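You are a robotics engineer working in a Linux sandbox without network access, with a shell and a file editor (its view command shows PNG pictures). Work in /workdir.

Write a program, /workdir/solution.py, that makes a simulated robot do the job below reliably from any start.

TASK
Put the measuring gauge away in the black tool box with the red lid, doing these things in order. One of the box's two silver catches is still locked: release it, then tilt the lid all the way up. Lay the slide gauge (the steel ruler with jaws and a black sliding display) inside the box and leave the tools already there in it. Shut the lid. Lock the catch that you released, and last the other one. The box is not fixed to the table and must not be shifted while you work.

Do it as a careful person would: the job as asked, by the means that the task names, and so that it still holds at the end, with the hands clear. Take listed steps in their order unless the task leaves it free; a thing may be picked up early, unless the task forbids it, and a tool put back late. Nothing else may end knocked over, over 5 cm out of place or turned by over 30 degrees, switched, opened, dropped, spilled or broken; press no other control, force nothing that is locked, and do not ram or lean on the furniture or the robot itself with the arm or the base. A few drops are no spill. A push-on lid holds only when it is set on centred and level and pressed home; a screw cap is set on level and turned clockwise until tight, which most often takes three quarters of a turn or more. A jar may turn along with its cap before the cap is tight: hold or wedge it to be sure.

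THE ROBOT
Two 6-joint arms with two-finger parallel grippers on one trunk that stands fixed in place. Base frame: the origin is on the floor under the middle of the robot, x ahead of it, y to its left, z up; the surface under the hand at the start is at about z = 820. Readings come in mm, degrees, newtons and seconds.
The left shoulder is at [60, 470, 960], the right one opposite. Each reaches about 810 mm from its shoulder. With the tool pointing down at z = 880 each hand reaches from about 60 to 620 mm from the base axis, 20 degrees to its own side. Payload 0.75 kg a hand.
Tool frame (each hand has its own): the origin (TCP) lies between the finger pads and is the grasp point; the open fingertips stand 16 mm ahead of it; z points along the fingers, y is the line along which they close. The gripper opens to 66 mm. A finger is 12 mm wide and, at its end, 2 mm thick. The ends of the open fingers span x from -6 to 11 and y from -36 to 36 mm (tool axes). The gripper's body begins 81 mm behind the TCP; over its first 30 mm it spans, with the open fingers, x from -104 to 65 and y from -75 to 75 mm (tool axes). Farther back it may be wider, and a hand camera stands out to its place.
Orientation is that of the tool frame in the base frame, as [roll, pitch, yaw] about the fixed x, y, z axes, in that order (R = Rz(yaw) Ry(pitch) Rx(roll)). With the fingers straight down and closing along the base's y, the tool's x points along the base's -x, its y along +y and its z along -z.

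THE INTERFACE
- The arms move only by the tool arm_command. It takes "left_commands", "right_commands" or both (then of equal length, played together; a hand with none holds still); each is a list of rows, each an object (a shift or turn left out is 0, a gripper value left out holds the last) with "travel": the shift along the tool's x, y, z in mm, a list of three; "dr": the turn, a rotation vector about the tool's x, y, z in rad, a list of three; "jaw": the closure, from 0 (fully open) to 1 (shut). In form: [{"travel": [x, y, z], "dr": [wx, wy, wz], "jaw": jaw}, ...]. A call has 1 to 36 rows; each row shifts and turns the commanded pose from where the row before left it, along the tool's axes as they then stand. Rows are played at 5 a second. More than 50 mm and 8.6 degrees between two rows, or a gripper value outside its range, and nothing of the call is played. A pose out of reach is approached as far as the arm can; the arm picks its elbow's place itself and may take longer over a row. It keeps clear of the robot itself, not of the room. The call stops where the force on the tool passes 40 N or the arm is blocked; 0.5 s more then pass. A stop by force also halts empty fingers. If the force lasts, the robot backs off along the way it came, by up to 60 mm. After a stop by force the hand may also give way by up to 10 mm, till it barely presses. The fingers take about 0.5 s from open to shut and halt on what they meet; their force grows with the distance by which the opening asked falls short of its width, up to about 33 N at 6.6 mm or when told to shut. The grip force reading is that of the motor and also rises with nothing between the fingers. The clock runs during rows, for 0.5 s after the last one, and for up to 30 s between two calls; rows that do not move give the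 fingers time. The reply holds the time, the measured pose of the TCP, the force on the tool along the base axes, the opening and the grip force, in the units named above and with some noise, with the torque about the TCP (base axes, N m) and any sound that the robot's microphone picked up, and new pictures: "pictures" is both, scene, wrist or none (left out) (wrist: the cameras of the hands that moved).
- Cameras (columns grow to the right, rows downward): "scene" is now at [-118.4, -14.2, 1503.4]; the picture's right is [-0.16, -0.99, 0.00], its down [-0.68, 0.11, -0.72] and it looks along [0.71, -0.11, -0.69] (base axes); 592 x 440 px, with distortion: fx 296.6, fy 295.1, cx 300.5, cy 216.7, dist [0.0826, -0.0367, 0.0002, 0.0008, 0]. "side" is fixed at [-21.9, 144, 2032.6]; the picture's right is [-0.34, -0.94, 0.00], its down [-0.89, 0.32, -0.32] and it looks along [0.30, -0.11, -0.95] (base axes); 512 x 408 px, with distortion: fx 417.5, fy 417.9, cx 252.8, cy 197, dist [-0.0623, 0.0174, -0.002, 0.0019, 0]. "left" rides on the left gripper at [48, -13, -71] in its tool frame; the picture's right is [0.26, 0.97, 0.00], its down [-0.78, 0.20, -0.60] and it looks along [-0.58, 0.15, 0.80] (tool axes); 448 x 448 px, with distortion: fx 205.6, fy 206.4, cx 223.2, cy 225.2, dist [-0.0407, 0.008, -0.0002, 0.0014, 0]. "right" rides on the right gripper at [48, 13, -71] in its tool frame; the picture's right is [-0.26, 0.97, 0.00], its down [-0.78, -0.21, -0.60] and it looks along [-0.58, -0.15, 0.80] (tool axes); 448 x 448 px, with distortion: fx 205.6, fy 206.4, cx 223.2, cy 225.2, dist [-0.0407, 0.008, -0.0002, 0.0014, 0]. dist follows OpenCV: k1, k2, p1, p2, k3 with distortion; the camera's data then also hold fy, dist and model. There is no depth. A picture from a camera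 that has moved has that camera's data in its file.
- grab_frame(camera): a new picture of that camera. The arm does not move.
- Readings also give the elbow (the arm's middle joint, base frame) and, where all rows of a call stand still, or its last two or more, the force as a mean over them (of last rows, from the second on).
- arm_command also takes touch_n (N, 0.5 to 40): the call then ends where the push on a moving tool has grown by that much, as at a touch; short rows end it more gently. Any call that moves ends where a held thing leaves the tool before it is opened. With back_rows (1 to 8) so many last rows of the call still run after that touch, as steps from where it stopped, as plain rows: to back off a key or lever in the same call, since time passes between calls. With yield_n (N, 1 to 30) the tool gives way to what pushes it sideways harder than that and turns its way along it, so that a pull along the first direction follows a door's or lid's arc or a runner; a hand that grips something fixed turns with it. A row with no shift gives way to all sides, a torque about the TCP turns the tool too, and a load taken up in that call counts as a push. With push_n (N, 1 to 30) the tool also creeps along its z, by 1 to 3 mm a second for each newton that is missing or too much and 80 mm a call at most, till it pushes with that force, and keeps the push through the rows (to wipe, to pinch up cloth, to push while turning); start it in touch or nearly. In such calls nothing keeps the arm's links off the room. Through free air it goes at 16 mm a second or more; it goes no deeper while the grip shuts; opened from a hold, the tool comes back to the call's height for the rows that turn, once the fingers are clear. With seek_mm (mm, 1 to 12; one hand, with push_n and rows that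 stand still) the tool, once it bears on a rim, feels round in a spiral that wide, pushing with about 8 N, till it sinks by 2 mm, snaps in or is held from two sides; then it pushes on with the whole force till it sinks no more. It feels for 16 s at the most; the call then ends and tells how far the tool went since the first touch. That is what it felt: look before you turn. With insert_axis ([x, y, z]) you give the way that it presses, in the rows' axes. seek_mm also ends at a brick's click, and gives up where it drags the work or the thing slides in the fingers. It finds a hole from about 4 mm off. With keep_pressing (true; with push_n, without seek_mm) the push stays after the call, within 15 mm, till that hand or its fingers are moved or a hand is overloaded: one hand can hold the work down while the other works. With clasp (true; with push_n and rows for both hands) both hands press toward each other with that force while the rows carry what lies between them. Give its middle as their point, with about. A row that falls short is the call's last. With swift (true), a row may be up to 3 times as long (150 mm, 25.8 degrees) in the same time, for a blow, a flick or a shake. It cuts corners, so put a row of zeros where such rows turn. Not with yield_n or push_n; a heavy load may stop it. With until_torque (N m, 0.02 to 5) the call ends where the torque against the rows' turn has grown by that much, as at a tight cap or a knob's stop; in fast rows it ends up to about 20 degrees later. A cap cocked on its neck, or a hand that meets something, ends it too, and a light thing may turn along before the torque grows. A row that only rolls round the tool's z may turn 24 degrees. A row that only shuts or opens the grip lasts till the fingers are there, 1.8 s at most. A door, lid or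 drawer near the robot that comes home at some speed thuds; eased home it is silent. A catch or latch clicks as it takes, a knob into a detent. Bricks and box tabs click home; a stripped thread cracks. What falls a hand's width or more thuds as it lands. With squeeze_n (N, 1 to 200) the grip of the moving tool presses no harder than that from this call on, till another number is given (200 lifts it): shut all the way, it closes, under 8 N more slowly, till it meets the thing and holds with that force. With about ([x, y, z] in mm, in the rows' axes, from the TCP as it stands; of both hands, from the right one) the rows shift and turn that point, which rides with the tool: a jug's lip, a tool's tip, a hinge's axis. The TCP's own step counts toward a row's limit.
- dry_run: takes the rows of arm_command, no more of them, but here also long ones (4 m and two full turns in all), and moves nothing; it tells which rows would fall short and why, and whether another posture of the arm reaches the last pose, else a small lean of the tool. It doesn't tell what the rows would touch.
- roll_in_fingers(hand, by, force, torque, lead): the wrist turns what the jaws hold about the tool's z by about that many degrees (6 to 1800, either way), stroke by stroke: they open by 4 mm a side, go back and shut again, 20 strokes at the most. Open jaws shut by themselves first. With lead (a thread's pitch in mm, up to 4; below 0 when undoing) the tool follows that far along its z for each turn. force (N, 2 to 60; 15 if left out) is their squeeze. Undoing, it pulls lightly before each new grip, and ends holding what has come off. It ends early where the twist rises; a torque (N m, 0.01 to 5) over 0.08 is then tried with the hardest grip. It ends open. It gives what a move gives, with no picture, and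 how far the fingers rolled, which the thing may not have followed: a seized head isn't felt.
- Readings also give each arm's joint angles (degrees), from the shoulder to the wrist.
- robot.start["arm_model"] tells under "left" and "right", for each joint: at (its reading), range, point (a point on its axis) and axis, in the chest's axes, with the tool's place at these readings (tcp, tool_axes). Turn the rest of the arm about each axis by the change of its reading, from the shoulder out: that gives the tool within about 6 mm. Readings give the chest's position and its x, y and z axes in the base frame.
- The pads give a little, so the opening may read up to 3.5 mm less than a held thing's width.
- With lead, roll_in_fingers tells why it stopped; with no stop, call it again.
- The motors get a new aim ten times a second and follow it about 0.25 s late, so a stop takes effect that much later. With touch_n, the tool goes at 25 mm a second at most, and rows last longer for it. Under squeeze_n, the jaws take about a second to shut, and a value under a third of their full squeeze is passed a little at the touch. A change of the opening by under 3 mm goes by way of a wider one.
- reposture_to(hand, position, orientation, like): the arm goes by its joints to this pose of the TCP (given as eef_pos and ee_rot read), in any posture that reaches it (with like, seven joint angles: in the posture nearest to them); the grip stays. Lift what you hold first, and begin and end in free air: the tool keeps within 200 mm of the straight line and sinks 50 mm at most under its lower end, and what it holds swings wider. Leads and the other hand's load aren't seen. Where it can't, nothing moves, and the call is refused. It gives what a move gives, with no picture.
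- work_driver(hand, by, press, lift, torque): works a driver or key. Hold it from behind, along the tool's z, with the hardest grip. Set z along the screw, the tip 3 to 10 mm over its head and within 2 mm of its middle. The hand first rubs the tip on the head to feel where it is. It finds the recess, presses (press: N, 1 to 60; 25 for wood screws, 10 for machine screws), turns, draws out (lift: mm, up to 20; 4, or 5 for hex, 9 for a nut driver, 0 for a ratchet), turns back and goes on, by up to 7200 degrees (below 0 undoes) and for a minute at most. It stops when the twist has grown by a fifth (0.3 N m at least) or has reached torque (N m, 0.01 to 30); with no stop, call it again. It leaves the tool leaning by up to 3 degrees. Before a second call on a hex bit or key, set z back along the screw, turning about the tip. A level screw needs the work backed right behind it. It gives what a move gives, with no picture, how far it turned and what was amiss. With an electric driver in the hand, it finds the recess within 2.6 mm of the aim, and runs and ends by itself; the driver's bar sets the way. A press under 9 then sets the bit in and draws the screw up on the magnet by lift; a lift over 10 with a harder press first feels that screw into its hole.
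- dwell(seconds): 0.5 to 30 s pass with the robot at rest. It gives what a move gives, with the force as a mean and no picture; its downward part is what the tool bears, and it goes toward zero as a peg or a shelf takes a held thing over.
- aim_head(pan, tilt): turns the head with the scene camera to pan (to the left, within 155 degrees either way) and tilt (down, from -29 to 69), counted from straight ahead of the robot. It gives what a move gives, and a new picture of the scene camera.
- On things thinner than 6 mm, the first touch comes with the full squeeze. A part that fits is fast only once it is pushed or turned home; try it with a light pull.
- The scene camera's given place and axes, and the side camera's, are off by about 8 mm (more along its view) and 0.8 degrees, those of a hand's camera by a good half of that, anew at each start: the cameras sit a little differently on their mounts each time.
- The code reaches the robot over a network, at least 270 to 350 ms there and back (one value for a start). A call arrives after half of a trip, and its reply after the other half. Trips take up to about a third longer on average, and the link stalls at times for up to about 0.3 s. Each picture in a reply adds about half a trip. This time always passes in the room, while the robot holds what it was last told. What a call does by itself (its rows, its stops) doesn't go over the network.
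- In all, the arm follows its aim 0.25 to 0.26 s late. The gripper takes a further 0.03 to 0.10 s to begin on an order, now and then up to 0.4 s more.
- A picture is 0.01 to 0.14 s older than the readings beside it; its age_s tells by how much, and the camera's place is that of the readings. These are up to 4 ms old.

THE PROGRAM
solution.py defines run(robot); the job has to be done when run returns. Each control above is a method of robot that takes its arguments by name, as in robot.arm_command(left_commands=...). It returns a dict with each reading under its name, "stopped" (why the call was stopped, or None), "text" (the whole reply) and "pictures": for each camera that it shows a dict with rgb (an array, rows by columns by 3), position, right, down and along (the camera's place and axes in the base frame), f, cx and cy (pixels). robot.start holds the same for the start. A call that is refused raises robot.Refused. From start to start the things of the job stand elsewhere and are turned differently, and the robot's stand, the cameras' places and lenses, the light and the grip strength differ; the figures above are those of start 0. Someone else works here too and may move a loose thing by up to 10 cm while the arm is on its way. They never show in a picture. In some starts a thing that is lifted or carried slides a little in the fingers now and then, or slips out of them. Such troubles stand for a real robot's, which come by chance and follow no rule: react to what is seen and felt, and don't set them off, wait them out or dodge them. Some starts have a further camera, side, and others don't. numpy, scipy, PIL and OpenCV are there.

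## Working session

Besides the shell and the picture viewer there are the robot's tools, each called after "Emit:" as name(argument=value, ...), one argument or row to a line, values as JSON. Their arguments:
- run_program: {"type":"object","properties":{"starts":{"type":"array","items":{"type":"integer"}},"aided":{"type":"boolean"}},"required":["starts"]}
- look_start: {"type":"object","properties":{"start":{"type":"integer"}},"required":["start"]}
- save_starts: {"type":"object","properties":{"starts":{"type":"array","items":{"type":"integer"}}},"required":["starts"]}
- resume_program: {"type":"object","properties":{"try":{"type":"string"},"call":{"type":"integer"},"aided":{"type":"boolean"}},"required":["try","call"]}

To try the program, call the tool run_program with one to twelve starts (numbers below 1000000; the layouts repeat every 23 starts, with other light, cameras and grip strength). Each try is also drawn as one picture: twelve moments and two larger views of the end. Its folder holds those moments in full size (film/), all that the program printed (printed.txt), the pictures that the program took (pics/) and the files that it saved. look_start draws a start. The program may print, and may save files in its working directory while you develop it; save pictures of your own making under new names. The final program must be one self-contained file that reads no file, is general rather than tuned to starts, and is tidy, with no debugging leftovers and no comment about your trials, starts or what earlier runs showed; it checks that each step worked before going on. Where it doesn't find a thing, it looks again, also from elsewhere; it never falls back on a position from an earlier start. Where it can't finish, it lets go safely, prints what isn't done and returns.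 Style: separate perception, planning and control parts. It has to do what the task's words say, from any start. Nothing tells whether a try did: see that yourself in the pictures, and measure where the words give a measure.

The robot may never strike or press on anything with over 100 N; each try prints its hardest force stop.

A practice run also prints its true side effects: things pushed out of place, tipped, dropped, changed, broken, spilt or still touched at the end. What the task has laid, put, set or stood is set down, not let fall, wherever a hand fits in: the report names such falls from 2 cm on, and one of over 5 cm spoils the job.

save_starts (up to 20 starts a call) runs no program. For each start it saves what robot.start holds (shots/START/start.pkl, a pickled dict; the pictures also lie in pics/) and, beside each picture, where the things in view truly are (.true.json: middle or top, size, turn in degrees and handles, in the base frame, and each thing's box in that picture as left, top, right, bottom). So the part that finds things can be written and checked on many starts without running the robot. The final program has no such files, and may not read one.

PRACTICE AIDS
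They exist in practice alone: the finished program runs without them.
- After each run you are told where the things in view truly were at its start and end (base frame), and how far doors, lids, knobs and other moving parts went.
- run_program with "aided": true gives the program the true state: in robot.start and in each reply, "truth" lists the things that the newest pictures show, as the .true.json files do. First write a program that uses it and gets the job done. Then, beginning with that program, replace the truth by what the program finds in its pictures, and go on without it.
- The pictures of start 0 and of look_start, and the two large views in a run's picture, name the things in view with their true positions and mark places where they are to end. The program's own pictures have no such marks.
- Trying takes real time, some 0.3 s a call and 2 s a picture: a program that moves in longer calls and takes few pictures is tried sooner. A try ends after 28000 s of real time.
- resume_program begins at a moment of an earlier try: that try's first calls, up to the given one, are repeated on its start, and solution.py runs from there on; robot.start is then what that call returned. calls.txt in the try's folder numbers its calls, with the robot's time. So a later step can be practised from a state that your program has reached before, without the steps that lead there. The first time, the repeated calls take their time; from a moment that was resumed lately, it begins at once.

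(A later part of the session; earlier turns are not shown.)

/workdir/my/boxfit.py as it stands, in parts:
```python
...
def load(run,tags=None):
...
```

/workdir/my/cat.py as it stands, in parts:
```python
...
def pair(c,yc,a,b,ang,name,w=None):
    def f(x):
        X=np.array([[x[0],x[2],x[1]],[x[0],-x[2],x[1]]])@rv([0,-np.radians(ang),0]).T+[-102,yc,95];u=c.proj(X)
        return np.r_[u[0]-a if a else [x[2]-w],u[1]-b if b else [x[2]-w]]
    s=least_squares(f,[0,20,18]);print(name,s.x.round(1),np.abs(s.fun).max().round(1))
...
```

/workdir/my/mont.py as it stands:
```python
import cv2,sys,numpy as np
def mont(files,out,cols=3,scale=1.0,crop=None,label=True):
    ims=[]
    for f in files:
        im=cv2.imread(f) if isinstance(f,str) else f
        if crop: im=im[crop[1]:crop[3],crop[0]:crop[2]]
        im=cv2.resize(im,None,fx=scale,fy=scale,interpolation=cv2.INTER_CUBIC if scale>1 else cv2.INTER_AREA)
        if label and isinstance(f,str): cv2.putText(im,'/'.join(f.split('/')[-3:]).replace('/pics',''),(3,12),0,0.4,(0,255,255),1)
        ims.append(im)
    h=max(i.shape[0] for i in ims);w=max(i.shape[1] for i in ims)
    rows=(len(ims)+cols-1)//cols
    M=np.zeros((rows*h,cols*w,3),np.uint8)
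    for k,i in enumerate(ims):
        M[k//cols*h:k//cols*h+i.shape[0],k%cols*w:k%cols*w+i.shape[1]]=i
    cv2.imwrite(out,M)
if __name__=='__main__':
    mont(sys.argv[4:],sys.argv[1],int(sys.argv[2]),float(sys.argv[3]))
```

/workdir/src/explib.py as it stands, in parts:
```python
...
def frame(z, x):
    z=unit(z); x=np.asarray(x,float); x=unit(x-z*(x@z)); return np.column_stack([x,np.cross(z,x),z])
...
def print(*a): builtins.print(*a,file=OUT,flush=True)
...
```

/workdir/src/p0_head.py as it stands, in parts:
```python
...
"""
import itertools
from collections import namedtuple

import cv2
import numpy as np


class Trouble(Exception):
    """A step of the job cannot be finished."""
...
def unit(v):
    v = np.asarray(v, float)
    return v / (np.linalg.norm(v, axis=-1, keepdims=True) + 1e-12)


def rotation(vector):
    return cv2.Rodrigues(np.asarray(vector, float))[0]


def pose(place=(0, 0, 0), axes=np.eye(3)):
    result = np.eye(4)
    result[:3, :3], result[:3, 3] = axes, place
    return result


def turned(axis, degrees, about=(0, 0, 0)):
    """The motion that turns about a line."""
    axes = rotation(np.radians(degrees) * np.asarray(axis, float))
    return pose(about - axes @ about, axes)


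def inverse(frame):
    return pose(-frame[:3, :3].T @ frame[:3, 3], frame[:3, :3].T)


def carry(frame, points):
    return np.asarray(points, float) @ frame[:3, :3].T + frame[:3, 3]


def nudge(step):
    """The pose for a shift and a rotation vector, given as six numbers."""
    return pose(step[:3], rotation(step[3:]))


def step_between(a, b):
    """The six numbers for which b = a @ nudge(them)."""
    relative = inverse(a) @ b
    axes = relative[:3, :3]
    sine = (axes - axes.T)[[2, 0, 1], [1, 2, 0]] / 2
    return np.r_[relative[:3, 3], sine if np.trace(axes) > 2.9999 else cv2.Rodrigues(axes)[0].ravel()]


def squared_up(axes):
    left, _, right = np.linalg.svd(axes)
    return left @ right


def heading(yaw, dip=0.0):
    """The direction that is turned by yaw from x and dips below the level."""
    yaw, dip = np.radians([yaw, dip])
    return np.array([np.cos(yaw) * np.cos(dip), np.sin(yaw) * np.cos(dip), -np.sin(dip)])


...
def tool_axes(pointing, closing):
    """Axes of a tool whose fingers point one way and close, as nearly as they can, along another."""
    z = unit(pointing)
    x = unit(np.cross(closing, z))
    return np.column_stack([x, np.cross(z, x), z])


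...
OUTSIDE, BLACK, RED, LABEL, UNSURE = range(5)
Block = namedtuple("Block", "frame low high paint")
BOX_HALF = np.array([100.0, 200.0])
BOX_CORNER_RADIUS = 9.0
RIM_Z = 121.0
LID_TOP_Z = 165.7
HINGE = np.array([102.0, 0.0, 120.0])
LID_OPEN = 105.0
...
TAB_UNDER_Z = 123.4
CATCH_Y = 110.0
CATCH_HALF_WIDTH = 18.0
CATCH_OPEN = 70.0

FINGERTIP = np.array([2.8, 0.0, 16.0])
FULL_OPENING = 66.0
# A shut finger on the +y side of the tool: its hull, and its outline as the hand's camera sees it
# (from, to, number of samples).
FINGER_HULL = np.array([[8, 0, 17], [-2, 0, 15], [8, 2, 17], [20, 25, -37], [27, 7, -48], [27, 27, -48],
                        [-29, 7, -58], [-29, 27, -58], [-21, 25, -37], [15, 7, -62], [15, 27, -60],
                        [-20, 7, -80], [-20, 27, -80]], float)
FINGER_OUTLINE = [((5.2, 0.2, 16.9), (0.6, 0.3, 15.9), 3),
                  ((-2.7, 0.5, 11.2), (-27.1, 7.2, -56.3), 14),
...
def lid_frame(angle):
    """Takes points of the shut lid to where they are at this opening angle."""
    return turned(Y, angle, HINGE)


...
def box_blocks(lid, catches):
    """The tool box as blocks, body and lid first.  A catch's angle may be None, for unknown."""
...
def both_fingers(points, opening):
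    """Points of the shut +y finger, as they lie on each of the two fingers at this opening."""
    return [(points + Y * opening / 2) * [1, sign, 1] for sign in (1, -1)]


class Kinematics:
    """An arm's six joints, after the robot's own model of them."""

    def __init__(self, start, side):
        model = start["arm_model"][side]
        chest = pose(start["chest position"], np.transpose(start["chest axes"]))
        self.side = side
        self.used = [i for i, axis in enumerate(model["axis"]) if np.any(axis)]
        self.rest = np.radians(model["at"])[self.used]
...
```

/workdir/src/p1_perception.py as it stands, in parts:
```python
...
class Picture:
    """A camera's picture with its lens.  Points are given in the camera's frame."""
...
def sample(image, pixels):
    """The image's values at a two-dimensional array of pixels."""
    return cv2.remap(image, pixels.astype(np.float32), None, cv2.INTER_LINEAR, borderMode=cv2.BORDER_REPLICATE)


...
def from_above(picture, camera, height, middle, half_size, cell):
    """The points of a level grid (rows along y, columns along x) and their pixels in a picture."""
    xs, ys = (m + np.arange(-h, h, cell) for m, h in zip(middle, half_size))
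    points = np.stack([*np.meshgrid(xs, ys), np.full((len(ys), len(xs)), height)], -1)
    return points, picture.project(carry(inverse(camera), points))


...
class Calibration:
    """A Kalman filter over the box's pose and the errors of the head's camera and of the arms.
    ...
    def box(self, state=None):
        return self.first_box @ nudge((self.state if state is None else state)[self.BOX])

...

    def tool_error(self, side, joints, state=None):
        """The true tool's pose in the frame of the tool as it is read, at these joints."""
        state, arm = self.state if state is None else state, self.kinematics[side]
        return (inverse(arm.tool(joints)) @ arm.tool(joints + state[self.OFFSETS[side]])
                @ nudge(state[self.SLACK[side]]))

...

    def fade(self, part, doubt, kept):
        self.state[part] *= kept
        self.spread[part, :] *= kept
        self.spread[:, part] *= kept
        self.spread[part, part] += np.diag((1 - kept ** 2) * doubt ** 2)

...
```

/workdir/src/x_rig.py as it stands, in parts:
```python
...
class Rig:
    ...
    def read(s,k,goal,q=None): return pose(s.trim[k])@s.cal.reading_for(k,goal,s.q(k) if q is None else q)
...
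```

View /workdir/my/a.png

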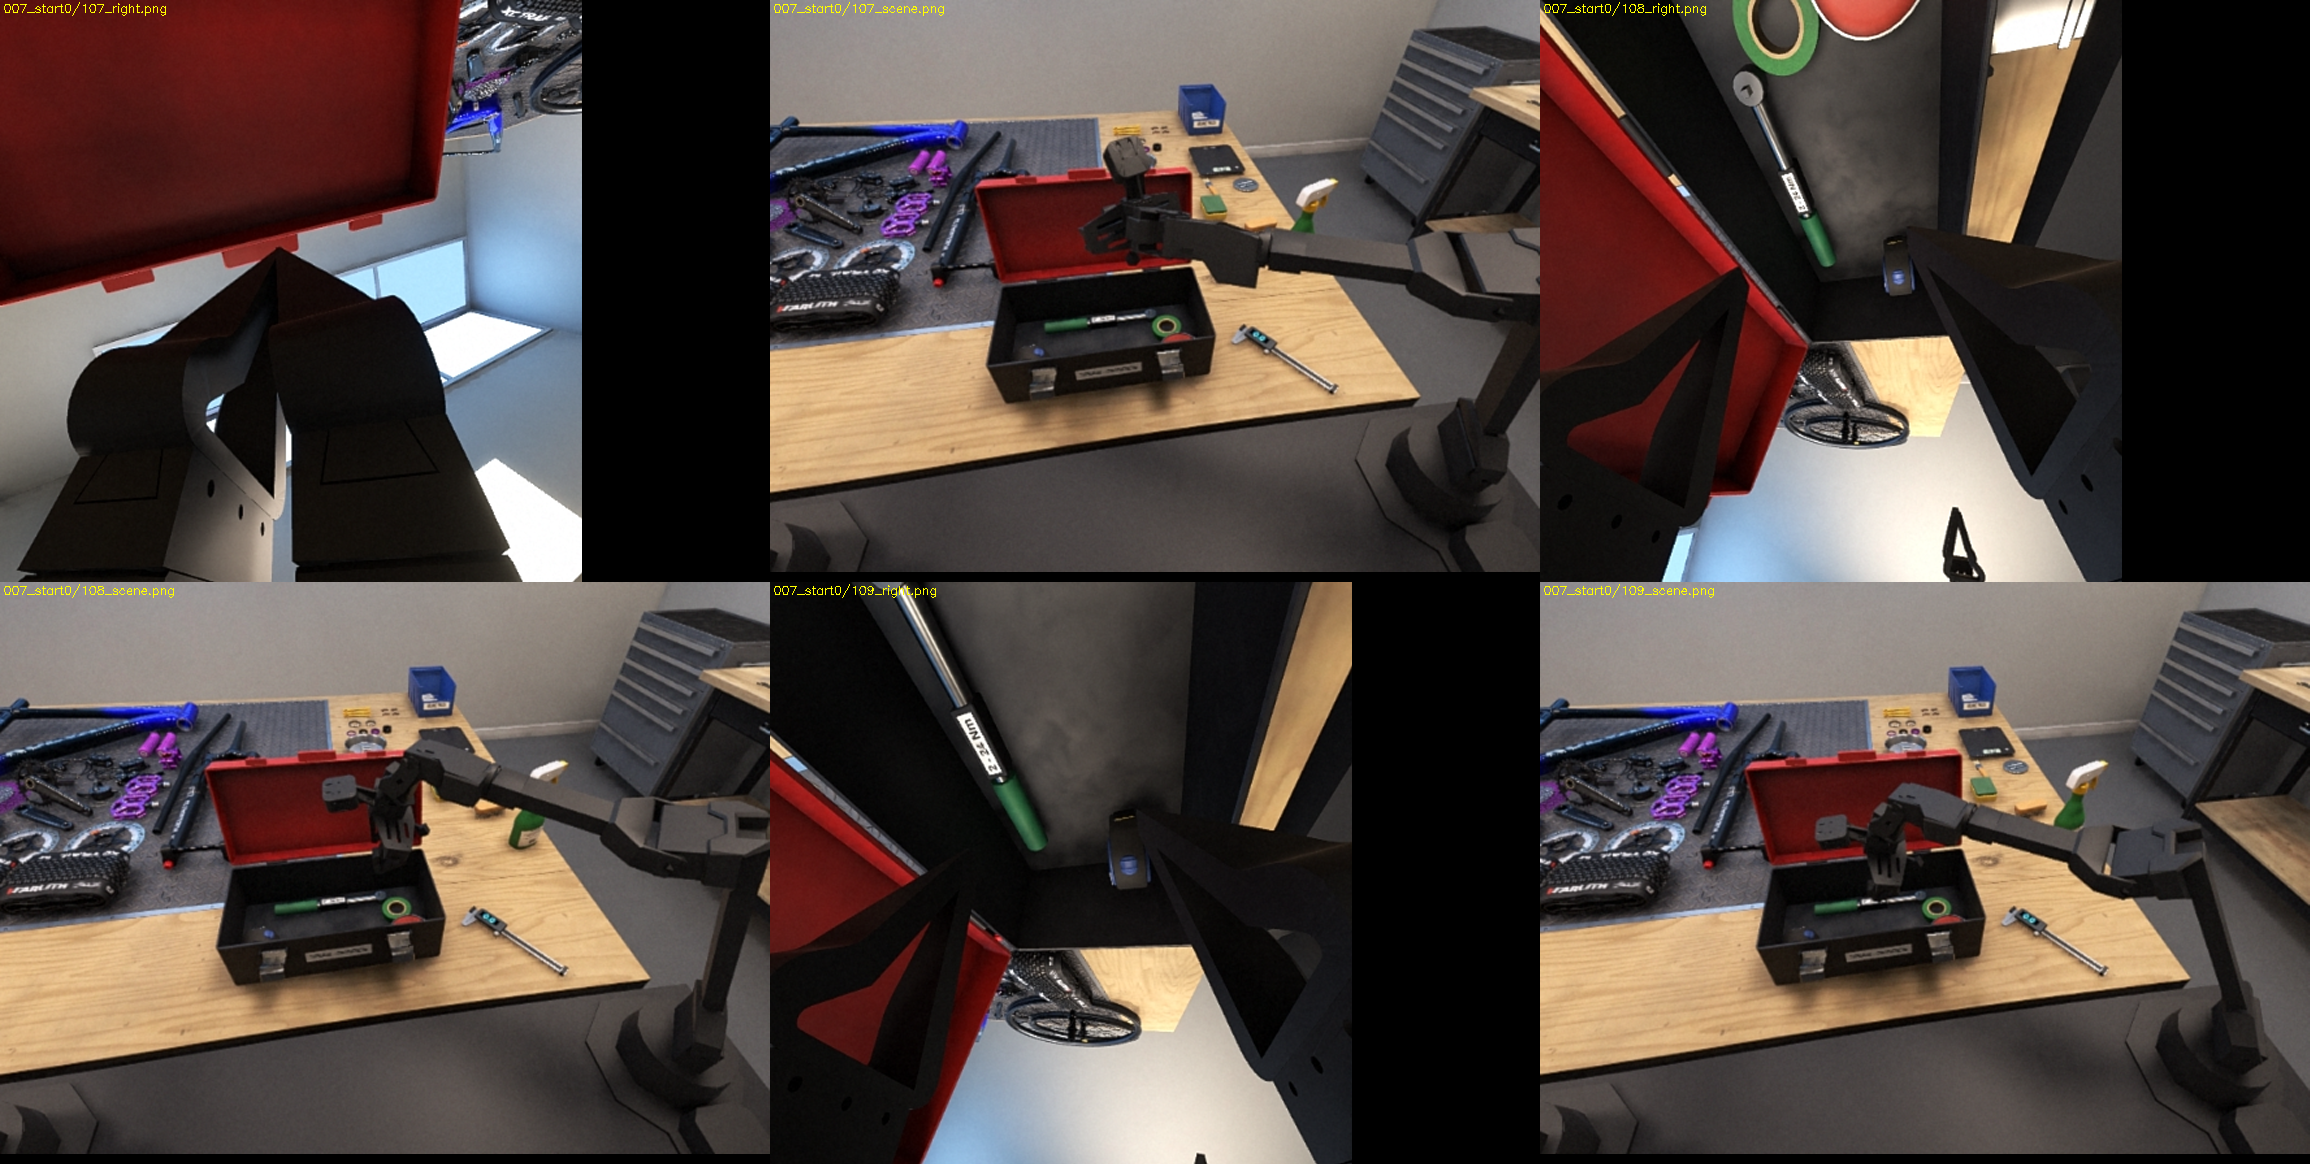

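```bash
cd /workdir && cat > my/lay.py <<'EOF'
import json,glob,numpy as np
def truth(s):
    T={}
    for f in glob.glob(f'shots/{s}/pics/*.true.json'):
        j=json.load(open(f))
        for t in (j if isinstance(j,list) else j.get('things',[])): T[t['name']]=t
    return T
if __name__=='__main__':
  for s in range(23):
    T=truth(s)
    if s==0: print(T['slide gauge'],T['sliding jaw'],T['spray bottle'])
    b=np.array(T['tool box lid']['pivot'][:2])-[102,0];g=T['slide gauge'];j=np.array(T['sliding jaw']['centre'][:2]) if 'sliding jaw' in T else np.array(g['centre'][:2])
    bo=np.array(T['spray bottle']['centre'][:2]) if 'spray bottle' in T else np.array([0,0])
    print(s,'box',b,'dR %d'%np.linalg.norm(b-[60,-470]),'gauge',g['centre'][:2],[v for k,v in g.items() if 'turn' in k or 'yaw' in k],'slider',j,'dR %d'%np.linalg.norm(j-[60,-470]),'gapbox %d'%np.linalg.norm(np.maximum(np.abs(j-b)-[100,200],0)),'bottle',bo,'%d'%np.linalg.norm(bo-j))
EOF
python3 my/lay.py; python3 - <<'EOF'
import pickle
L=pickle.load(open('/workdir/runs/007_start0/log.pkl','rb'))
for t in L[-2]['r']['truth']: print({k:v for k,v in t.items() if k not in('box','boxes','pixels')})
print([ (k,v) for k,v in L[33]['r'].items() if k not in ('pictures','truth','text')])
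print(L[33]['r']['text'][-500:])
EOF
```

```text
{'name': 'slide gauge', 'centre': [306.0, -325.0, 826.0], 'size': [220.0, 58.0, 12.0], 'yaw': -143.0, 'tilt': 0, 'foot_top_z': [820.0, 832.0]} {'name': 'sliding jaw', 'centre': [366.0, -302.0, 828.0], 'handles': [[358.0, -310.0, 831.0]], 'moves': 'slides', 'axis': [-0.8, -0.6, 0.0], 'now': 0.0, 'shut_open': [0.0, 125.0]} {'name': 'spray bottle', 'centre': [620.0, -490.0, 932.0], 'size': [99.0, 52.0, 225.0], 'yaw': 110.0, 'tilt': 0, 'foot_top_z': [820.0, 1045.0]}
0 box [390.  20.] dR 590 gauge [306.0, -325.0] [-143.0] slider [ 366. -302.] dR 349 gapbox 122 bottle [ 620. -490.] 316
1 box [460.  93.] dR 690 gauge [316.0, -217.0] [142.0] slider [ 353. -268.] dR 355 gapbox 161 bottle [ 620. -490.] 347
2 box [510.  30.] dR 672 gauge [345.0, -483.0] [-120.0] slider [ 390. -439.] dR 331 gapbox 269 bottle [0 0] 587
3 box [364. -30.] dR 534 gauge [416.0, -416.0] [-49.0] slider [ 389. -359.] dR 347 gapbox 129 bottle [ 620. -540.] 293
4 box [429.  20.] dR 613 gauge [387.0, -424.0] [-39.0] slider [ 351. -372.] dR 307 gapbox 192 bottle [ 620. -490.] 293
5 box [369.  70.] dR 622 gauge [534.0, -281.0] [14.0] slider [ 470. -279.] dR 452 gapbox 149 bottle [ 670. -440.] 256
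6 box [414.  20.] dR 604 gauge [325.0, -280.0] [35.0] slider [ 265. -301.] dR 265 gapbox 130 bottle [ 620. -490.] 402
7 box [460. -12.] dR 608 gauge [419.0, -398.0] [-164.0] slider [ 482. -397.] dR 428 gapbox 185 bottle [ 620. -490.] 166
8 box [428.  20.] dR 612 gauge [280.0, -383.0] [-99.0] slider [ 306. -325.] dR 285 gapbox 146 bottle [ 620. -490.] 354
9 box [379.  70.] dR 627 gauge [432.0, -369.0] [-80.0] slider [ 438. -306.] dR 412 gapbox 176 bottle [ 620. -440.] 226
10 box [435.  70.] dR 657 gauge [469.0, -415.0] [-4.0] slider [ 409. -394.] dR 357 gapbox 264 bottle [0 0] 567
11 box [363.  20.] dR 576 gauge [318.0, -365.0] [-59.0] slider [ 301. -304.] dR 292 gapbox 124 bottle [ 670. -490.] 413
12 box [460. -86.] dR 554 gauge [374.0, -461.0] [-46.0] slider [ 344. -405.] dR 291 gapbox 120 bottle [ 620. -540.] 307
13 box [390.  20.] dR 590 gauge [285.0, -449.0] [-57.0] slider [ 266. -388.] dR 221 gapbox 209 bottle [ 620. -490.] 368
14 box [423.  20.] dR 609 gauge [412.0, -352.0] [-29.0] slider [ 366. -307.] dR 346 gapbox 127 bottle [ 620. -490.] 313
15 box [460. 178.] dR 761 gauge [327.0, -321.0] [-140.0] slider [ 385. -295.] dR 369 gapbox 273 bottle [ 620. -490.] 305
16 box [458. -30.] dR 593 gauge [514.0, -398.0] [21.0] slider [ 451. -404.] dR 396 gapbox 174 bottle [0 0] 605
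17 box [460.  57.] dR 661 gauge [474.0, -266.0] [-38.0] slider [ 437. -215.] dR 455 gapbox 72 bottle [ 620. -490.] 330
18 box [460.   2.] dR 618 gauge [396.0, -363.0] [-13.0] slider [ 341. -332.] dR 313 gapbox 135 bottle [ 620. -540.] 348
19 box [460.  -3.] dR 614 gauge [286.0, -435.0] [-62.0] slider [ 273. -373.] dR 234 gapbox 190 bottle [0 0] 462
20 box [415.  20.] dR 605 gauge [407.0, -424.0] [-117.0] slider [ 450. -378.] dR 400 gapbox 198 bottle [ 670. -490.] 246
21 box [428. -30.] dR 573 gauge [418.0, -402.0] [17.0] slider [ 355. -403.] dR 302 gapbox 173 bottle [ 620. -540.] 298
22 box [460. -11.] dR 608 gauge [428.0, -443.0] [-145.0] slider [ 488. -423.] dR 430 gapbox 212 bottle [ 620. -490.] 148
{'name': 'left catch', 'centre': [269.0, 129.0, 912.0], 'handles': [[248.0, 129.0, 909.0]], 'moves': 'turns', 'axis': [0.02, -1.0, 0.0], 'pivot': [295.0, 130.0, 915.0], 'now': 70.0, 'shut_open': [0.0, 70.0]}
{'name': 'tool box lid', 'centre': [564.0, 24.0, 1031.0], 'handles': [[562.0, 24.0, 1145.0]], 'moves': 'turns', 'axis': [-0.02, 1.0, 0.0], 'pivot': [501.0, 23.0, 940.0], 'now': 105.0, 'shut_open': [0.0, 105.0]}
{'name': 'slide gauge', 'centre': [306.0, -325.0, 826.0], 'size': [220.0, 58.0, 12.0], 'yaw': -143.0, 'tilt': 0, 'foot_top_z': [820.0, 832.0]}
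{'name': 'tool box', 'top': [399.0, 21.0, 824.0], 'size': [374.0, 180.0], 'yaw': -89.0}
{'name': 'right catch', 'centre': [272.0, -91.0, 912.0], 'handles': [[251.0, -91.0, 909.0]], 'moves': 'turns', 'axis': [0.02, -1.0, 0.0], 'pivot': [298.0, -90.0, 915.0], 'now': 70.0, 'shut_open': [0.0, 70.0]}
{'name': 'tool box', 'centre': [398.0, 21.0, 882.0], 'size': [400.0, 214.0, 124.0], 'yaw': -89.0, 'tilt': 0, 'foot_top_z': [820.0, 944.0]}
{'name': 'grip paste tin', 'centre': [351.0, -125.0, 837.0], 'size': [82.0, 82.0, 26.0], 'yaw': -89.0, 'tilt': 0, 'foot_top_z': [824.0, 850.0]}
{'name': 'insulating tape', 'centre': [421.0, -109.0, 833.0], 'size': [62.0, 62.0, 19.0], 'yaw': -89.0, 'tilt': 0, 'foot_top_z': [824.0, 843.0]}
{'name': 'torque wrench', 'centre': [459.0, 30.0, 840.0], 'size': [244.0, 27.0, 32.0], 'yaw': -89.0, 'tilt': 0, 'foot_top_z': [824.0, 856.0]}
{'name': 'tape measure', 'centre': [356.0, 170.0, 857.0], 'size': [72.0, 32.0, 67.0], 'yaw': -89.0, 'tilt': 0, 'foot_top_z': [824.0, 891.0]}
{'name': 'sliding jaw', 'centre': [366.0, -302.0, 828.0], 'handles': [[358.0, -310.0, 831.0]], 'moves': 'slides', 'axis': [-0.8, -0.6, 0.0], 'now': 0.0, 'shut_open': [0.0, 125.0]}
{'name': 'folded tyre', 'centre': [598.0, 598.0, 857.0], 'size': [230.0, 143.0, 74.0], 'yaw': -91.0, 'tilt': 0, 'foot_top_z': [820.0, 894.0]}
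[('stopped', None), ('t', 68.1), ('left_eef_pos', [302.1, 470.9, 1155.0]), ('left_ee_rot', [-180.0, -0.7, 179.9]), ('left_contact_force', [3.7, 0.1, 1.3]), ('left_torque', [0.01, -0.07, 0.07]), ('left_opening', 65.9), ('left_grasp_force', 0.1), ('left_joint angles', [-0.2, -19.0, 0.0, 91.2, 0.0, 108.5, -0.4]), ('left_elbow', [18.8, 470.0, 1263.1]), ('right_eef_pos', [241.9, -87.7, 947.1]), ('right_ee_rot', [-169.2, 67.9, -143.1]), ('right_contact_force', [-1.2, -1.4, -9.8]), ('right_torque', [0.06, -0.34, -0.2]), ('right_opening', 0.0), ('right_grasp_force', 23.1), ('right_joint angles', [87.4, 9.0, 0.0, 129.7, -95.7, 55.6, 130.7]), ('right_elbow', [64.9, -364.1, 1246.9]), ("right joints allow a turn about the tool's z of", [40.0, -300.0]), ('chest position', [0.0, 0.1, 959.9]), ('chest axes', [[1.0, 0.0, 0.0], [0.0, 1.0, 0.0], [0.0, 0.0, 1.0]]), ('head pan, tilt', [-9.1, 43.9]), ('heard', 'click')]
63.1]
right_eef_pos: [241.9, -87.7, 947.1]
right_ee_rot: [-169.2, 67.9, -143.1]
right_contact_force: [-1.2, -1.4, -9.8]
right_torque: [0.06, -0.34, -0.2]
right_opening: 0.0
right_grasp_force: 23.1
right_joint angles: [87.4, 9.0, 0.0, 129.7, -95.7, 55.6, 130.7]
right_elbow: [64.9, -364.1, 1246.9]
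right joints allow a turn about the tool's z of: [40.0, -300.0]
chest position: [0.0, 0.1, 959.9]
chest axes: [[1.0, 0.0, 0.0], [0.0, 1.0, 0.0], [0.0, 0.0, 1.0]]
head pan, tilt: [-9.1, 43.9]
heard: click
```

```bash
cd /workdir && cat > my/g1.py <<'EOF'
import pickle,sys
sys.path.insert(0,'my')
from lay import truth
from mont import mont
exec(open('src/p0_head.py').read()+open('src/p1_perception.py').read())
ims=[]
for s in [0,2,3,7,8,10,11,13,19,22]:
    r=pickle.load(open(f'shots/{s}/start.pkl','rb'));T=truth(s);g=T['slide gauge']
    G=pose([*g['centre'][:2],820])@turned(Z,g['yaw'])
    for c in ('right','scene'):
        P=Picture(r['pictures'][c]);pts,px=from_above(P,inverse(G)@P.stated_pose,6,(0,0),(150,60),0.8)
        ims.append(np.clip(sample(P.rgb,px),0,255).astype(np.uint8)[::-1,:,::-1].copy())
mont(ims,'my/a.png',4)
print(r['arm_model']['right'])
EOF
python3 my/g1.py
```

```text
{'at': [-0.01, -19.29, 0.0, 90.79, -0.14, 108.9, -0.26], 'range': [[-175.0, 175.0], [-104.0, 70.0], [0.0, 0.0], [2.0, 178.0], [-175.0, 175.0], [-105.0, 126.0], [-175.0, 175.0]], 'point': [[60.0, -470.0, -48.0], [60.0, -470.0, 0.0], [60.0, -470.0, 0.0], [17.1, -470.0, 302.8], [206.8, -470.0, 366.3], [301.6, -470.0, 398.0], [300.8, -470.3, 293.3]], 'axis': [[0.0, 0.0, 1.0], [0.0002, 1.0, 0.0], [0.0, 0.0, 0.0], [0.0002, 1.0, 0.0], [0.9483, -0.0002, 0.3173], [0.001, 1.0, -0.0023], [-0.007, -0.0023, -1.0]], 'slides': [False, False, False, False, False, False, False], 'tcp': [300.3, -470.5, 198.3], 'tool_axes': [[-1.0, -0.0027, 0.0062], [-0.0027, 1.0, -0.0023], [-0.0062, -0.0023, -1.0]]}
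```

View /workdir/my/a.png

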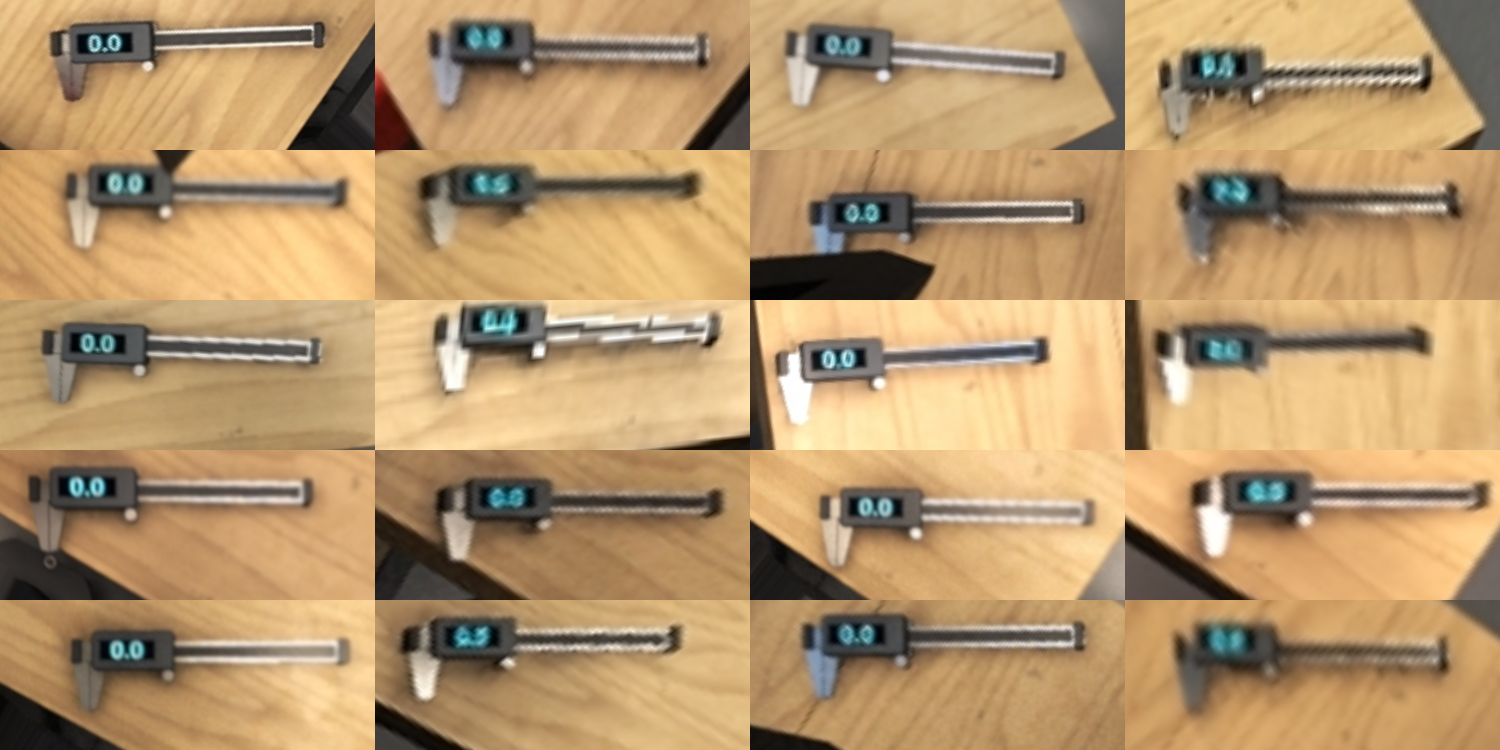

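```bash
cd /workdir && mkdir -p old && cp src/p0_head.py src/p1_perception.py src/x_rig.py old/ && python3 - <<'EOF'
s=open('src/p0_head.py').read()
i=s.index('class Kinematics:')
s=s[:i]+'''def balls_along(start, end, radius):
    """Balls (x, y, z, radius) that overlap to form a rod."""
    count = int(np.linalg.norm(np.subtract(end, start)) / max(radius, 10)) + 2
    return np.c_[np.linspace(start, end, count), np.full(count, radius)]


def hand_balls(side):
    """A hand without its fingers, in the tool's frame: rail, motor, wrist and both cameras."""
    camera_y = -13 * SIDES[side]
    rods = [((x, -64, z), (x, 64, z), 12) for x in (-12, 10) for z in (-91, -102)]
    rods += [((-20, y, -105), (-88, y, z), 17) for y in (-8, 8) for z in (-93, -118)]
    rods += [((0, 0, -120), (0, 0, -200), 36), ((48, camera_y, -80), (48, camera_y, -110), 17)]
    return np.vstack([balls_along(*rod) for rod in rods])


def finger_balls(opening):
    ribs = np.vstack([balls_along(FINGERTIP - 3 * Z + Y, end, 4) for end in ((-25, 23, -50), (23, 23, -45))]
                     + [balls_along((x, 23, -45), (x, 23, -80), 4) for x in (-25, 0, 23)])
    return np.vstack([np.c_[centres, ribs[:, 3]] for centres in both_fingers(ribs[:, :3], opening)])


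def gauge_balls():
    return np.vstack([balls_along((-102, 0, 6), (102, 0, 6), 9), balls_along((-98, 0, 6), (-98, -38, 6), 9)])


class Kinematics:
    """An arm's six joints, after the robot's own model of them.  Works on stacks of poses too."""

    ELBOW, WRIST = 2, 4

    def __init__(self, start, side):
        model = start["arm_model"][side]
        chest = pose(start["chest position"], np.transpose(start["chest axes"]))
        used = [i for i, axis in enumerate(model["axis"]) if np.any(axis)]
        self.rest = np.radians(model["at"])[used]
        self.low, self.high = np.radians(model["range"])[used].T
        self.points = carry(chest, model["point"])[used]
        self.axes = unit(model["axis"] @ chest[:3, :3].T)[used]
        self.home = chest @ pose(model["tcp"], squared_up(np.transpose(model["tool_axes"])))
        self.shoulder, self.elbow, self.wrist = self.points[[1, self.ELBOW, self.WRIST]]

    def motion(self, turns, first=0):
        """The motion that a run of joints gives, each turned so far from its rest."""
        result = np.eye(4)
        for axis, point, turn in zip(self.axes[first:], self.points[first:], turns):
            result = result @ turned(axis, np.degrees(turn), point)
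        return result

    def tool(self, joints):
        return self.motion(np.moveaxis(joints - self.rest, -1, 0)) @ self.home

    def bones(self, joints):
        """Where the elbow and the wrist are."""
        return carry(self.motion(np.moveaxis(joints - self.rest, -1, 0)[:3]), [self.elbow, self.wrist])

    def solve(self, goal):
        """The joints for a pose of the tool, with the elbow up and the wrist bent forward; NaN out of reach."""
        waist, lift, bend, roll, pitch, spin = self.axes
        upper, fore = self.elbow - self.shoulder, self.wrist - self.elbow
        whole = goal @ inverse(self.home)
        reach = carry(whole, self.wrist) - self.shoulder
        cosine = (np.sum(reach ** 2, -1) - upper @ upper - fore @ fore) / np.sqrt(4 * (upper @ upper) * (fore @ fore))
        first = swing(waist, np.cross(lift, waist), reach)
        third = np.arccos(np.where(np.abs(cosine) < 1, cosine, np.nan)) - swing(bend, upper, fore)
        second = swing(lift, carry(self.motion([third], 2), self.wrist) - self.shoulder,
                       carry(inverse(self.motion([first])) @ whole, self.wrist) - self.shoulder)
        left_over = inverse(self.motion([first, second, third])) @ whole
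        pointing = left_over[..., :3, :3] @ spin
        fifth = np.arccos(np.clip(pointing @ roll, -1, 1)) - swing(pitch, roll, spin)
        fourth = swing(roll, self.motion([fifth], 4)[..., :3, :3] @ spin, pointing)
        sixth = swing(spin, pitch, (inverse(self.motion([fourth, fifth], 3)) @ left_over)[..., :3, :3] @ pitch)
        joints = self.rest + np.stack([first, second, third, fourth, fifth, sixth], -1)
        return (joints + np.pi) % (2 * np.pi) - np.pi


'''
a=s.index('def pose(');b=s.index('def nudge(')
s=s[:a]+'''def pose(place=(0, 0, 0), axes=np.eye(3)):
    result = np.zeros(np.shape(place)[:-1] + (4, 4))
    result[..., :3, :3], result[..., :3, 3], result[..., 3, 3] = axes, place, 1
    return result


def turned(axis, degrees, about=np.zeros(3)):
    """The motion that turns about a line; a stack of them for an array of angles."""
    x, y, z = axis
    across = np.array([[0, -z, y], [z, 0, -x], [-y, x, 0]])
    angle = np.radians(degrees)[..., None, None]
    axes = np.eye(3) + np.sin(angle) * across + (1 - np.cos(angle)) * (across @ across)
    return pose(about - axes @ about, axes)


def inverse(frame):
    axes = np.swapaxes(frame[..., :3, :3], -1, -2)
    return pose(-(axes @ frame[..., :3, 3:])[..., 0], axes)


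def carry(frame, points):
    """Takes points out of a frame, or a point or list of points out of each of a stack of frames."""
    points = np.asarray(points, float)
    place = frame[..., None, :3, 3] if points.ndim > 1 else frame[..., :3, 3]
    return points @ np.swapaxes(frame[..., :3, :3], -1, -2) + place


def swing(axis, start, end):
    """The turn about an axis, in radians, that takes one direction toward another."""
    return np.arctan2(np.cross(start, end) @ axis, np.sum(start * end, -1) - (start @ axis) * (end @ axis))


'''+s[b:]
s=s.replace('''def rotation(vector):
    return cv2.Rodrigues(np.asarray(vector, float))[0]


''','').replace("pose(step[:3], rotation(step[3:]))","pose(step[:3], cv2.Rodrigues(np.asarray(step[3:], float))[0])")
s=s.replace('''RIM_Z = 121.0
''','''FLOOR_Z = 4.0
RIM_Z = 121.0
''').replace('''CATCH_OPEN = 70.0
''','''CATCH_OPEN = 70.0
# Plate, thumb lip and hook of a catch, in its own frame.
CATCH_PARTS = [((-14, -18, -3), (-10, 18, 44)), ((-27, -18, 40), (-10, 18, 44)), ((-10, -18, 33), (-1, 18, 39))]

# The gauge's frame lies under the middle of its beam, with x toward the tail and the jaws toward -y.
GAUGE_HEIGHT = 12.0
SLIDER_WIDTH = 30.0
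DIGITS = np.array([-67.0, 0.0, GAUGE_HEIGHT])
GRASP_X = -53.0
''').replace("CATCH_HALF_WIDTH = 18.0\n","")
s=s.replace("import itertools\n","import functools\nimport itertools\n").replace("import numpy as np\n","import numpy as np\nfrom scipy.spatial.distance import cdist\n")
open('src/p0_head.py','w').write(s)

s=open('src/p1_perception.py').read()
a=s.index('    def tool_error(');b=s.index('    def fade(')
s=s[:a]+'''    def tool(self, side, joints, state=None):
        """A tool's true pose in the box frame, when its arm reads these joints."""
        state = self.state if state is None else state
        return (inverse(self.box(state)) @ self.kinematics[side].tool(joints + state[self.OFFSETS[side]])
                @ nudge(state[self.SLACK[side]]))

    def joints_for(self, side, goal):
        """The joints that an arm reads when its tool truly is at a pose of the box frame."""
        goal = self.box() @ np.asarray(goal) @ inverse(nudge(self.state[self.SLACK[side]]))
        return self.kinematics[side].solve(goal) - self.state[self.OFFSETS[side]]

'''+s[b:]
open('src/p1_perception.py','w').write(s)
EOF
cat > src/p3_planning.py <<'EOF'
# ======================================================================================
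# Planning: room for the arms, routes, and the choice of hands and poses
# ======================================================================================

def placed(point, spot, axes):
    """The pose of a tool with these axes whose given point lies at a spot."""
    return pose(spot, axes) @ pose(-np.asarray(point))


def backed(tool, back=0.0, rise=0.0):
    """A tool's pose, drawn back along the fingers and raised."""
    return pose(rise * Z) @ tool @ pose(-back * Z)


def hollowed(block, open_end):
    """The five walls of a block that is open at its bottom (0) or top (1)."""
    for axis, end in itertools.product(range(3), (0, 1)):
        if (axis, end) != (2, open_end):
            inward = np.eye(3)[axis] * (block.high - block.low - FLOOR_Z)
            yield block._replace(low=block.low + end * inward, high=block.high - (1 - end) * inward)


def gaps_between(centres, radii, other_centres, other_radii):
    """For each set in a stack of sets of balls, its least distance from some other balls."""
    gaps = (cdist(centres.reshape(-1, 3), other_centres) - other_radii).min(1)
    return (gaps.reshape(centres.shape[:2]) - radii).min(1)


class Scene:
    """What is known of the room, in the box frame, and how much room it leaves the arms."""

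    TABLE = Block(pose(), np.array([-2e3, -2e3, -50]), np.array([2e3, 2e3, 0]), OUTSIDE)
    # Behind the box and to its left, the table is taken to be covered with low things.
    CLUTTER = [Block(pose(), np.array([200, -200, 0]), np.array([2e3, 2e3, 90]), OUTSIDE),
               Block(pose(), np.array([0, 215, 0]), np.array([2e3, 2e3, 80]), OUTSIDE)]
    LINK_RADIUS = 42.0
    BETWEEN_ARMS = 30.0

    def __init__(self, calibration, joints):
        self.calibration = calibration
        self.joints = joints
        self.lid = 0.0
        self.catches = dict.fromkeys(SIDES)
        self.tall_things = []
        self.contents = []
        self.loads = dict.fromkeys(SIDES, np.zeros((0, 4)))
        self.hands = {side: hand_balls(side) for side in SIDES}

    def obstacles(self, lid):
        body, top, *fittings = box_blocks(np.clip(lid, 0, LID_OPEN), self.catches)
        return [*hollowed(body, 1), *hollowed(top, 0), *fittings, self.TABLE, *self.CLUTTER,
                *self.tall_things, *self.contents]

    def links(self, side, joints):
        """Centres of balls along the upper arm and along the forearm, for a stack of postures."""
        arm = self.calibration.kinematics[side]
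        elbow, wrist = np.swapaxes(arm.bones(joints), 0, 1)
        return [carry(inverse(self.calibration.box()), np.linspace(start, end, 9, axis=1))
                for start, end in ((arm.shoulder, elbow), (elbow, wrist))]

    def balls(self, side, joints, fingers):
        """Centres and radii of the forearm and hand, with or without the fingers and their load."""
        hand = np.vstack([self.hands[side]] + [finger_balls(FULL_OPENING), self.loads[side]] * fingers)
        forearm = self.links(side, joints)[1]
        return (np.hstack([forearm, carry(self.calibration.tool(side, joints), hand[:, :3])]),
                np.r_[np.full(forearm.shape[1], self.LINK_RADIUS), hand[:, 3]])

    def clearance(self, side, joints, fingers=True, lid=None):
        """The arm's distance from everything else, for a stack of postures."""
        centres, radii = self.balls(side, joints, fingers)
        other = other_side(side)
        other_centres, other_radii = self.balls(other, self.joints[other][None], True)
        gaps = [gaps_between(centres, radii, other_centres[0, ::3], other_radii[::3]) - self.BETWEEN_ARMS]
        for block in self.obstacles(self.lid if lid is None else lid):
            local = carry(inverse(block.frame), centres)
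            outside = np.maximum(block.low - local, local - block.high)
            gaps.append((np.linalg.norm(outside.clip(0), axis=-1) + outside.max(-1).clip(None, 0) - radii).min(1))
        if fingers and len(self.loads[side]):
            apart = centres[:, None, -len(self.loads[side]):] - self.links(side, joints)[0][:, :, None]
            gaps.append(np.linalg.norm(apart, axis=-1).min((1, 2)) - 2 * self.LINK_RADIUS)
        return np.min(gaps, 0)

    def strain(self, side, joints):
        """How awkward postures are; infinite where the arm cannot work in them."""
        arm = self.calibration.kinematics[side]
        spare = np.degrees(np.minimum(joints - arm.low, arm.high - joints)).min(-1)
        elbow, wrist = np.degrees(joints[..., arm.ELBOW]), np.degrees(joints[..., arm.WRIST])
        cost = ((55 - elbow).clip(0) / 15) ** 2 + ((20 - spare).clip(0) / 12) ** 2 + ((35 - wrist).clip(0) / 15) ** 2
        return np.where((spare > 4) & (elbow > 26) & (wrist > 14), cost, np.inf)

    def effort(self, side, tools, fingers=False, lid=None):
        """How awkward and how cramped each of a stack of tool poses is."""
        joints = self.calibration.joints_for(side, tools)
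        cost = self.strain(side, joints)
        fine = np.isfinite(cost)
        if fine.any():
            room = self.clearance(side, joints[fine], fingers, lid)
            cost[fine] += np.where(room > 6, ((28 - room).clip(0) / 10) ** 2, np.inf)
        return cost


def other_side(side):
    return "left" if side == "right" else "right"


def plan_route(scene, side, goal):
    """Postures by which an arm gets to the goal (a posture) with room to spare."""
    start, calibration = scene.joints[side], scene.calibration
    if not np.isfinite(scene.strain(side, goal)):
        raise Trouble(f"a pose is out of the {side} arm's reach")
    ends = calibration.tool(side, np.array([start, goal]))
    stops = calibration.joints_for(side, [backed(end, back, rise) for end in ends
                                          for back in (0, 70) for rise in (0, 60, 130, 200, 270)])
    nodes = np.array([start, goal, calibration.kinematics[side].rest, *stops[np.isfinite(scene.strain(side, stops))]])
    room_at_ends = scene.clearance(side, nodes[:2])

    def length(a, b):
        return np.linalg.norm((nodes[a] - nodes[b]) * [450, 450, 350, 150, 200, 100])

    @functools.lru_cache(None)
    def is_clear(a, b):
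        joints = np.linspace(nodes[a], nodes[b], int(length(a, b) / 15) + 2)
        from_ends = cdist(calibration.tool(side, joints)[:, :3, 3], ends[:, :3, 3])
        return np.all(scene.clearance(side, joints) > (room_at_ends - 6 + 0.15 * from_ends).min(1).clip(None, 35))

    routes = [(0, *via, 1) for count in range(3) for via in itertools.permutations(range(2, len(nodes)), count)]
    for route in sorted(routes, key=lambda route: sum(map(length, route, route[1:]))):
        if all(map(is_clear, route, route[1:])):
            return nodes[list(route[1:])]
    raise Trouble(f"the {side} arm has no clear way")


def cheapest(options, cost, what):
    options = list(options)
    costs = [cost(option) for option in options]
    if not np.isfinite(costs).any():
        raise Trouble(f"no hand has reach and room to {what}")
    return options[int(np.argmin(costs))]


class Stroke(namedtuple("Stroke", "side point frame_at spot axes_at price")):
    """A point of a hand that follows a spot of a turning part."""

    def at(self, angle, back=0.0, rise=0.0):
        return backed(placed(self.point, carry(self.frame_at(angle), self.spot), self.axes_at(angle)), back, rise)

    def arc(self, start, end):
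        return [self.at(angle) for angle in np.linspace(start, end, int(abs(end - start) / 4) + 2)[1:]]


def steady(axes):
    return lambda angle: axes


def facing_box(side, skew, dip):
    """Axes of a hand in front of the box that closes level and points inward from its own side."""
    yaw = -SIDES[side] * skew
    return tool_axes(heading(yaw, dip), heading(yaw + 90))


def plan_release(scene, catch):
    """The shut fingertips press the catch's lip from above and lead it outward."""
    strokes = (Stroke(side, FINGERTIP, functools.partial(catch_frame, catch), (-19, 0, 46),
                      steady(facing_box(side, skew, dip)), skew / 40 + (70 - dip) / 20 + 2 * (side != catch))
               for side in SIDES for skew in (0, 15, 30) for dip in (70, 60))
    return cheapest(strokes, lambda s: s.price + scene.effort(s.side, [s.at(0, 45), s.at(0), s.at(CATCH_OPEN)]).max(),
                    f"release the {catch} catch")


def plan_lock(scene, catch):
    """The upper edge of the shut fingers lifts the catch's lip from below."""
    strokes = (Stroke(side, (-6.4, 5.3 * SIDES[side], 3), functools.partial(catch_frame, catch), (-27, 0, 41),
                      steady(facing_box(side, skew, dip)), abs(skew - 20) / 20 + abs(dip - 20) / 5 + 2 * (side != catch))
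               for side in SIDES for skew in (10, 20, 30, 40) for dip in (20, 25))
    return cheapest(strokes, lambda s: s.price + scene.effort(s.side, [s.at(80, 45), s.at(80), s.at(0)]).max(),
                    f"lock the {catch} catch")


HANDOVER = 19.0
STAND_OFF = 70.0


def plan_lid(scene):
    """Two strokes of open hands: one lifts the tab a little, the other forks the lid's end wall."""

    def lifters(side):
        for skew, up in itertools.product((10, 20, 30, 40), (1, -1)):
            yield Stroke(side, FINGERTIP - up * FULL_OPENING / 2 * Y, lid_frame, (-108.5, 0, TAB_UNDER_Z),
                         steady(tool_axes(heading(-SIDES[side] * skew, 8), up * Z)),
                         abs(skew - 20) / 20 + (up == SIDES[side]))

    def forks(side):
        def axes_at(skews, up, angle):
            yaw = -SIDES[side] * (90 - np.interp(angle, (HANDOVER, LID_OPEN), skews))
            return tool_axes(heading(yaw), up * lid_frame(angle)[:3, 2])

        for x, first, last, up in itertools.product((-55, -25), (0, 20), (0, 15, 30), (1, -1)):
            yield Stroke(side, FINGERTIP - 30 * Z, lid_frame, (x, SIDES[side] * BOX_HALF[1], (RIM_Z + LID_TOP_Z) / 2),
                         functools.partial(axes_at, (first, last), up), (first + last) / 60 + (x + 55) / 40)

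    def cost(stroke, angles):
        tools = np.array([[stroke.at(angle), stroke.at(angle, STAND_OFF * (angle in (angles[0], angles[-1])))]
                          for angle in angles])
        turns = np.diff(scene.calibration.joints_for(stroke.side, tools[:, 0]), axis=0)
        if not np.all(np.abs(turns) < 1.5):
            return np.inf
        return stroke.price + max(scene.effort(stroke.side, pair, lid=angle).max() for pair, angle in zip(tools, angles))

    def team(side):
        chosen = [min(((cost(stroke, angles), stroke) for stroke in strokes), key=lambda pair: pair[0])
                  for strokes, angles in ((lifters(side), (0, HANDOVER)),
                                          (forks(other_side(side)), np.linspace(HANDOVER, LID_OPEN, 4)))]
        return tuple(zip(*chosen))

    return cheapest(map(team, SIDES), lambda option: sum(option[0]), "move the lid")[1]


EOF
cat > my/t_plan.py <<'EOF'
import pickle,sys,time
sys.path.insert(0,'my')
from lay import truth
exec(''.join(open(f'src/{f}.py').read() for f in('p0_head','p1_perception','p3_planning')))
np.set_printoptions(linewidth=220,suppress=True)
def make(s):
    r=pickle.load(open(f'shots/{s}/start.pkl','rb'));T=truth(s);K={k:Kinematics(r,k) for k in SIDES}
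    b=np.array(T['tool box lid']['pivot'])-[102,0,120];sc=Scene(Calibration(K,pose(b)),{k:K[k].rest for k in SIDES})
    bo=np.array(T['spray bottle']['centre'] if 'spray bottle' in T else [620,-490,0])-b
    sc.tall_things=[Block(pose([*bo[:2],0]),np.array([-45,-45,0]),np.array([45,45,230]),0)]
    return sc,T,b
def J(sc,s,a,back=0): return s.side[0]+str(np.degrees(sc.calibration.joints_for(s.side,s.at(a,back))).round().astype(int)[2:].tolist()).replace(' ','')
if __name__=='__main__':
  for s in [0,1,2,3,5,10,12,15,17,21]:
    sc,T,b=make(s);K=sc.calibration.kinematics['right']
    if s==0:
        q=K.rest+np.random.randn(5,6)*.3;print(np.abs(K.solve(K.tool(q))-q).max(),np.abs(K.tool(K.solve(K.tool(q[0])))-K.tool(q[0])).max())
    t=time.time();sc.catches={'left':0,'right':70};r=plan_release(sc,'left');sc.catches['left']=70
    l,f=plan_lid(sc);a=plan_lock(sc,'left');c=plan_lock(sc,'right')
    print(s,b[:2],'rel',J(sc,r,0),r.price,'lift',J(sc,l,0),l.price,'fork',J(sc,f,19),J(sc,f,105),round(f.price,2),[round(sc.effort(f.side,[f.at(x)],lid=x)[0],1) for x in(19,105)],'lock',J(sc,a,80),a.price,J(sc,c,80),c.price,'%.1fs'%(time.time()-t))
EOF
OMP_NUM_THREADS=1 timeout 500 python3 my/t_plan.py
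```

```text
0.00010978487867999154 0.019164013167369376Traceback (most recent call last):
  File "/workdir/my/t_plan.py", line 19, in <module>
    l,f=plan_lid(sc);a=plan_lock(sc,'left');c=plan_lock(sc,'right')
        ~~~~~~~~^^^^
  File "<string>", line 810, in plan_lid
  File "<string>", line 732, in cheapest
Trouble: no hand has reach and room to move the lid
```

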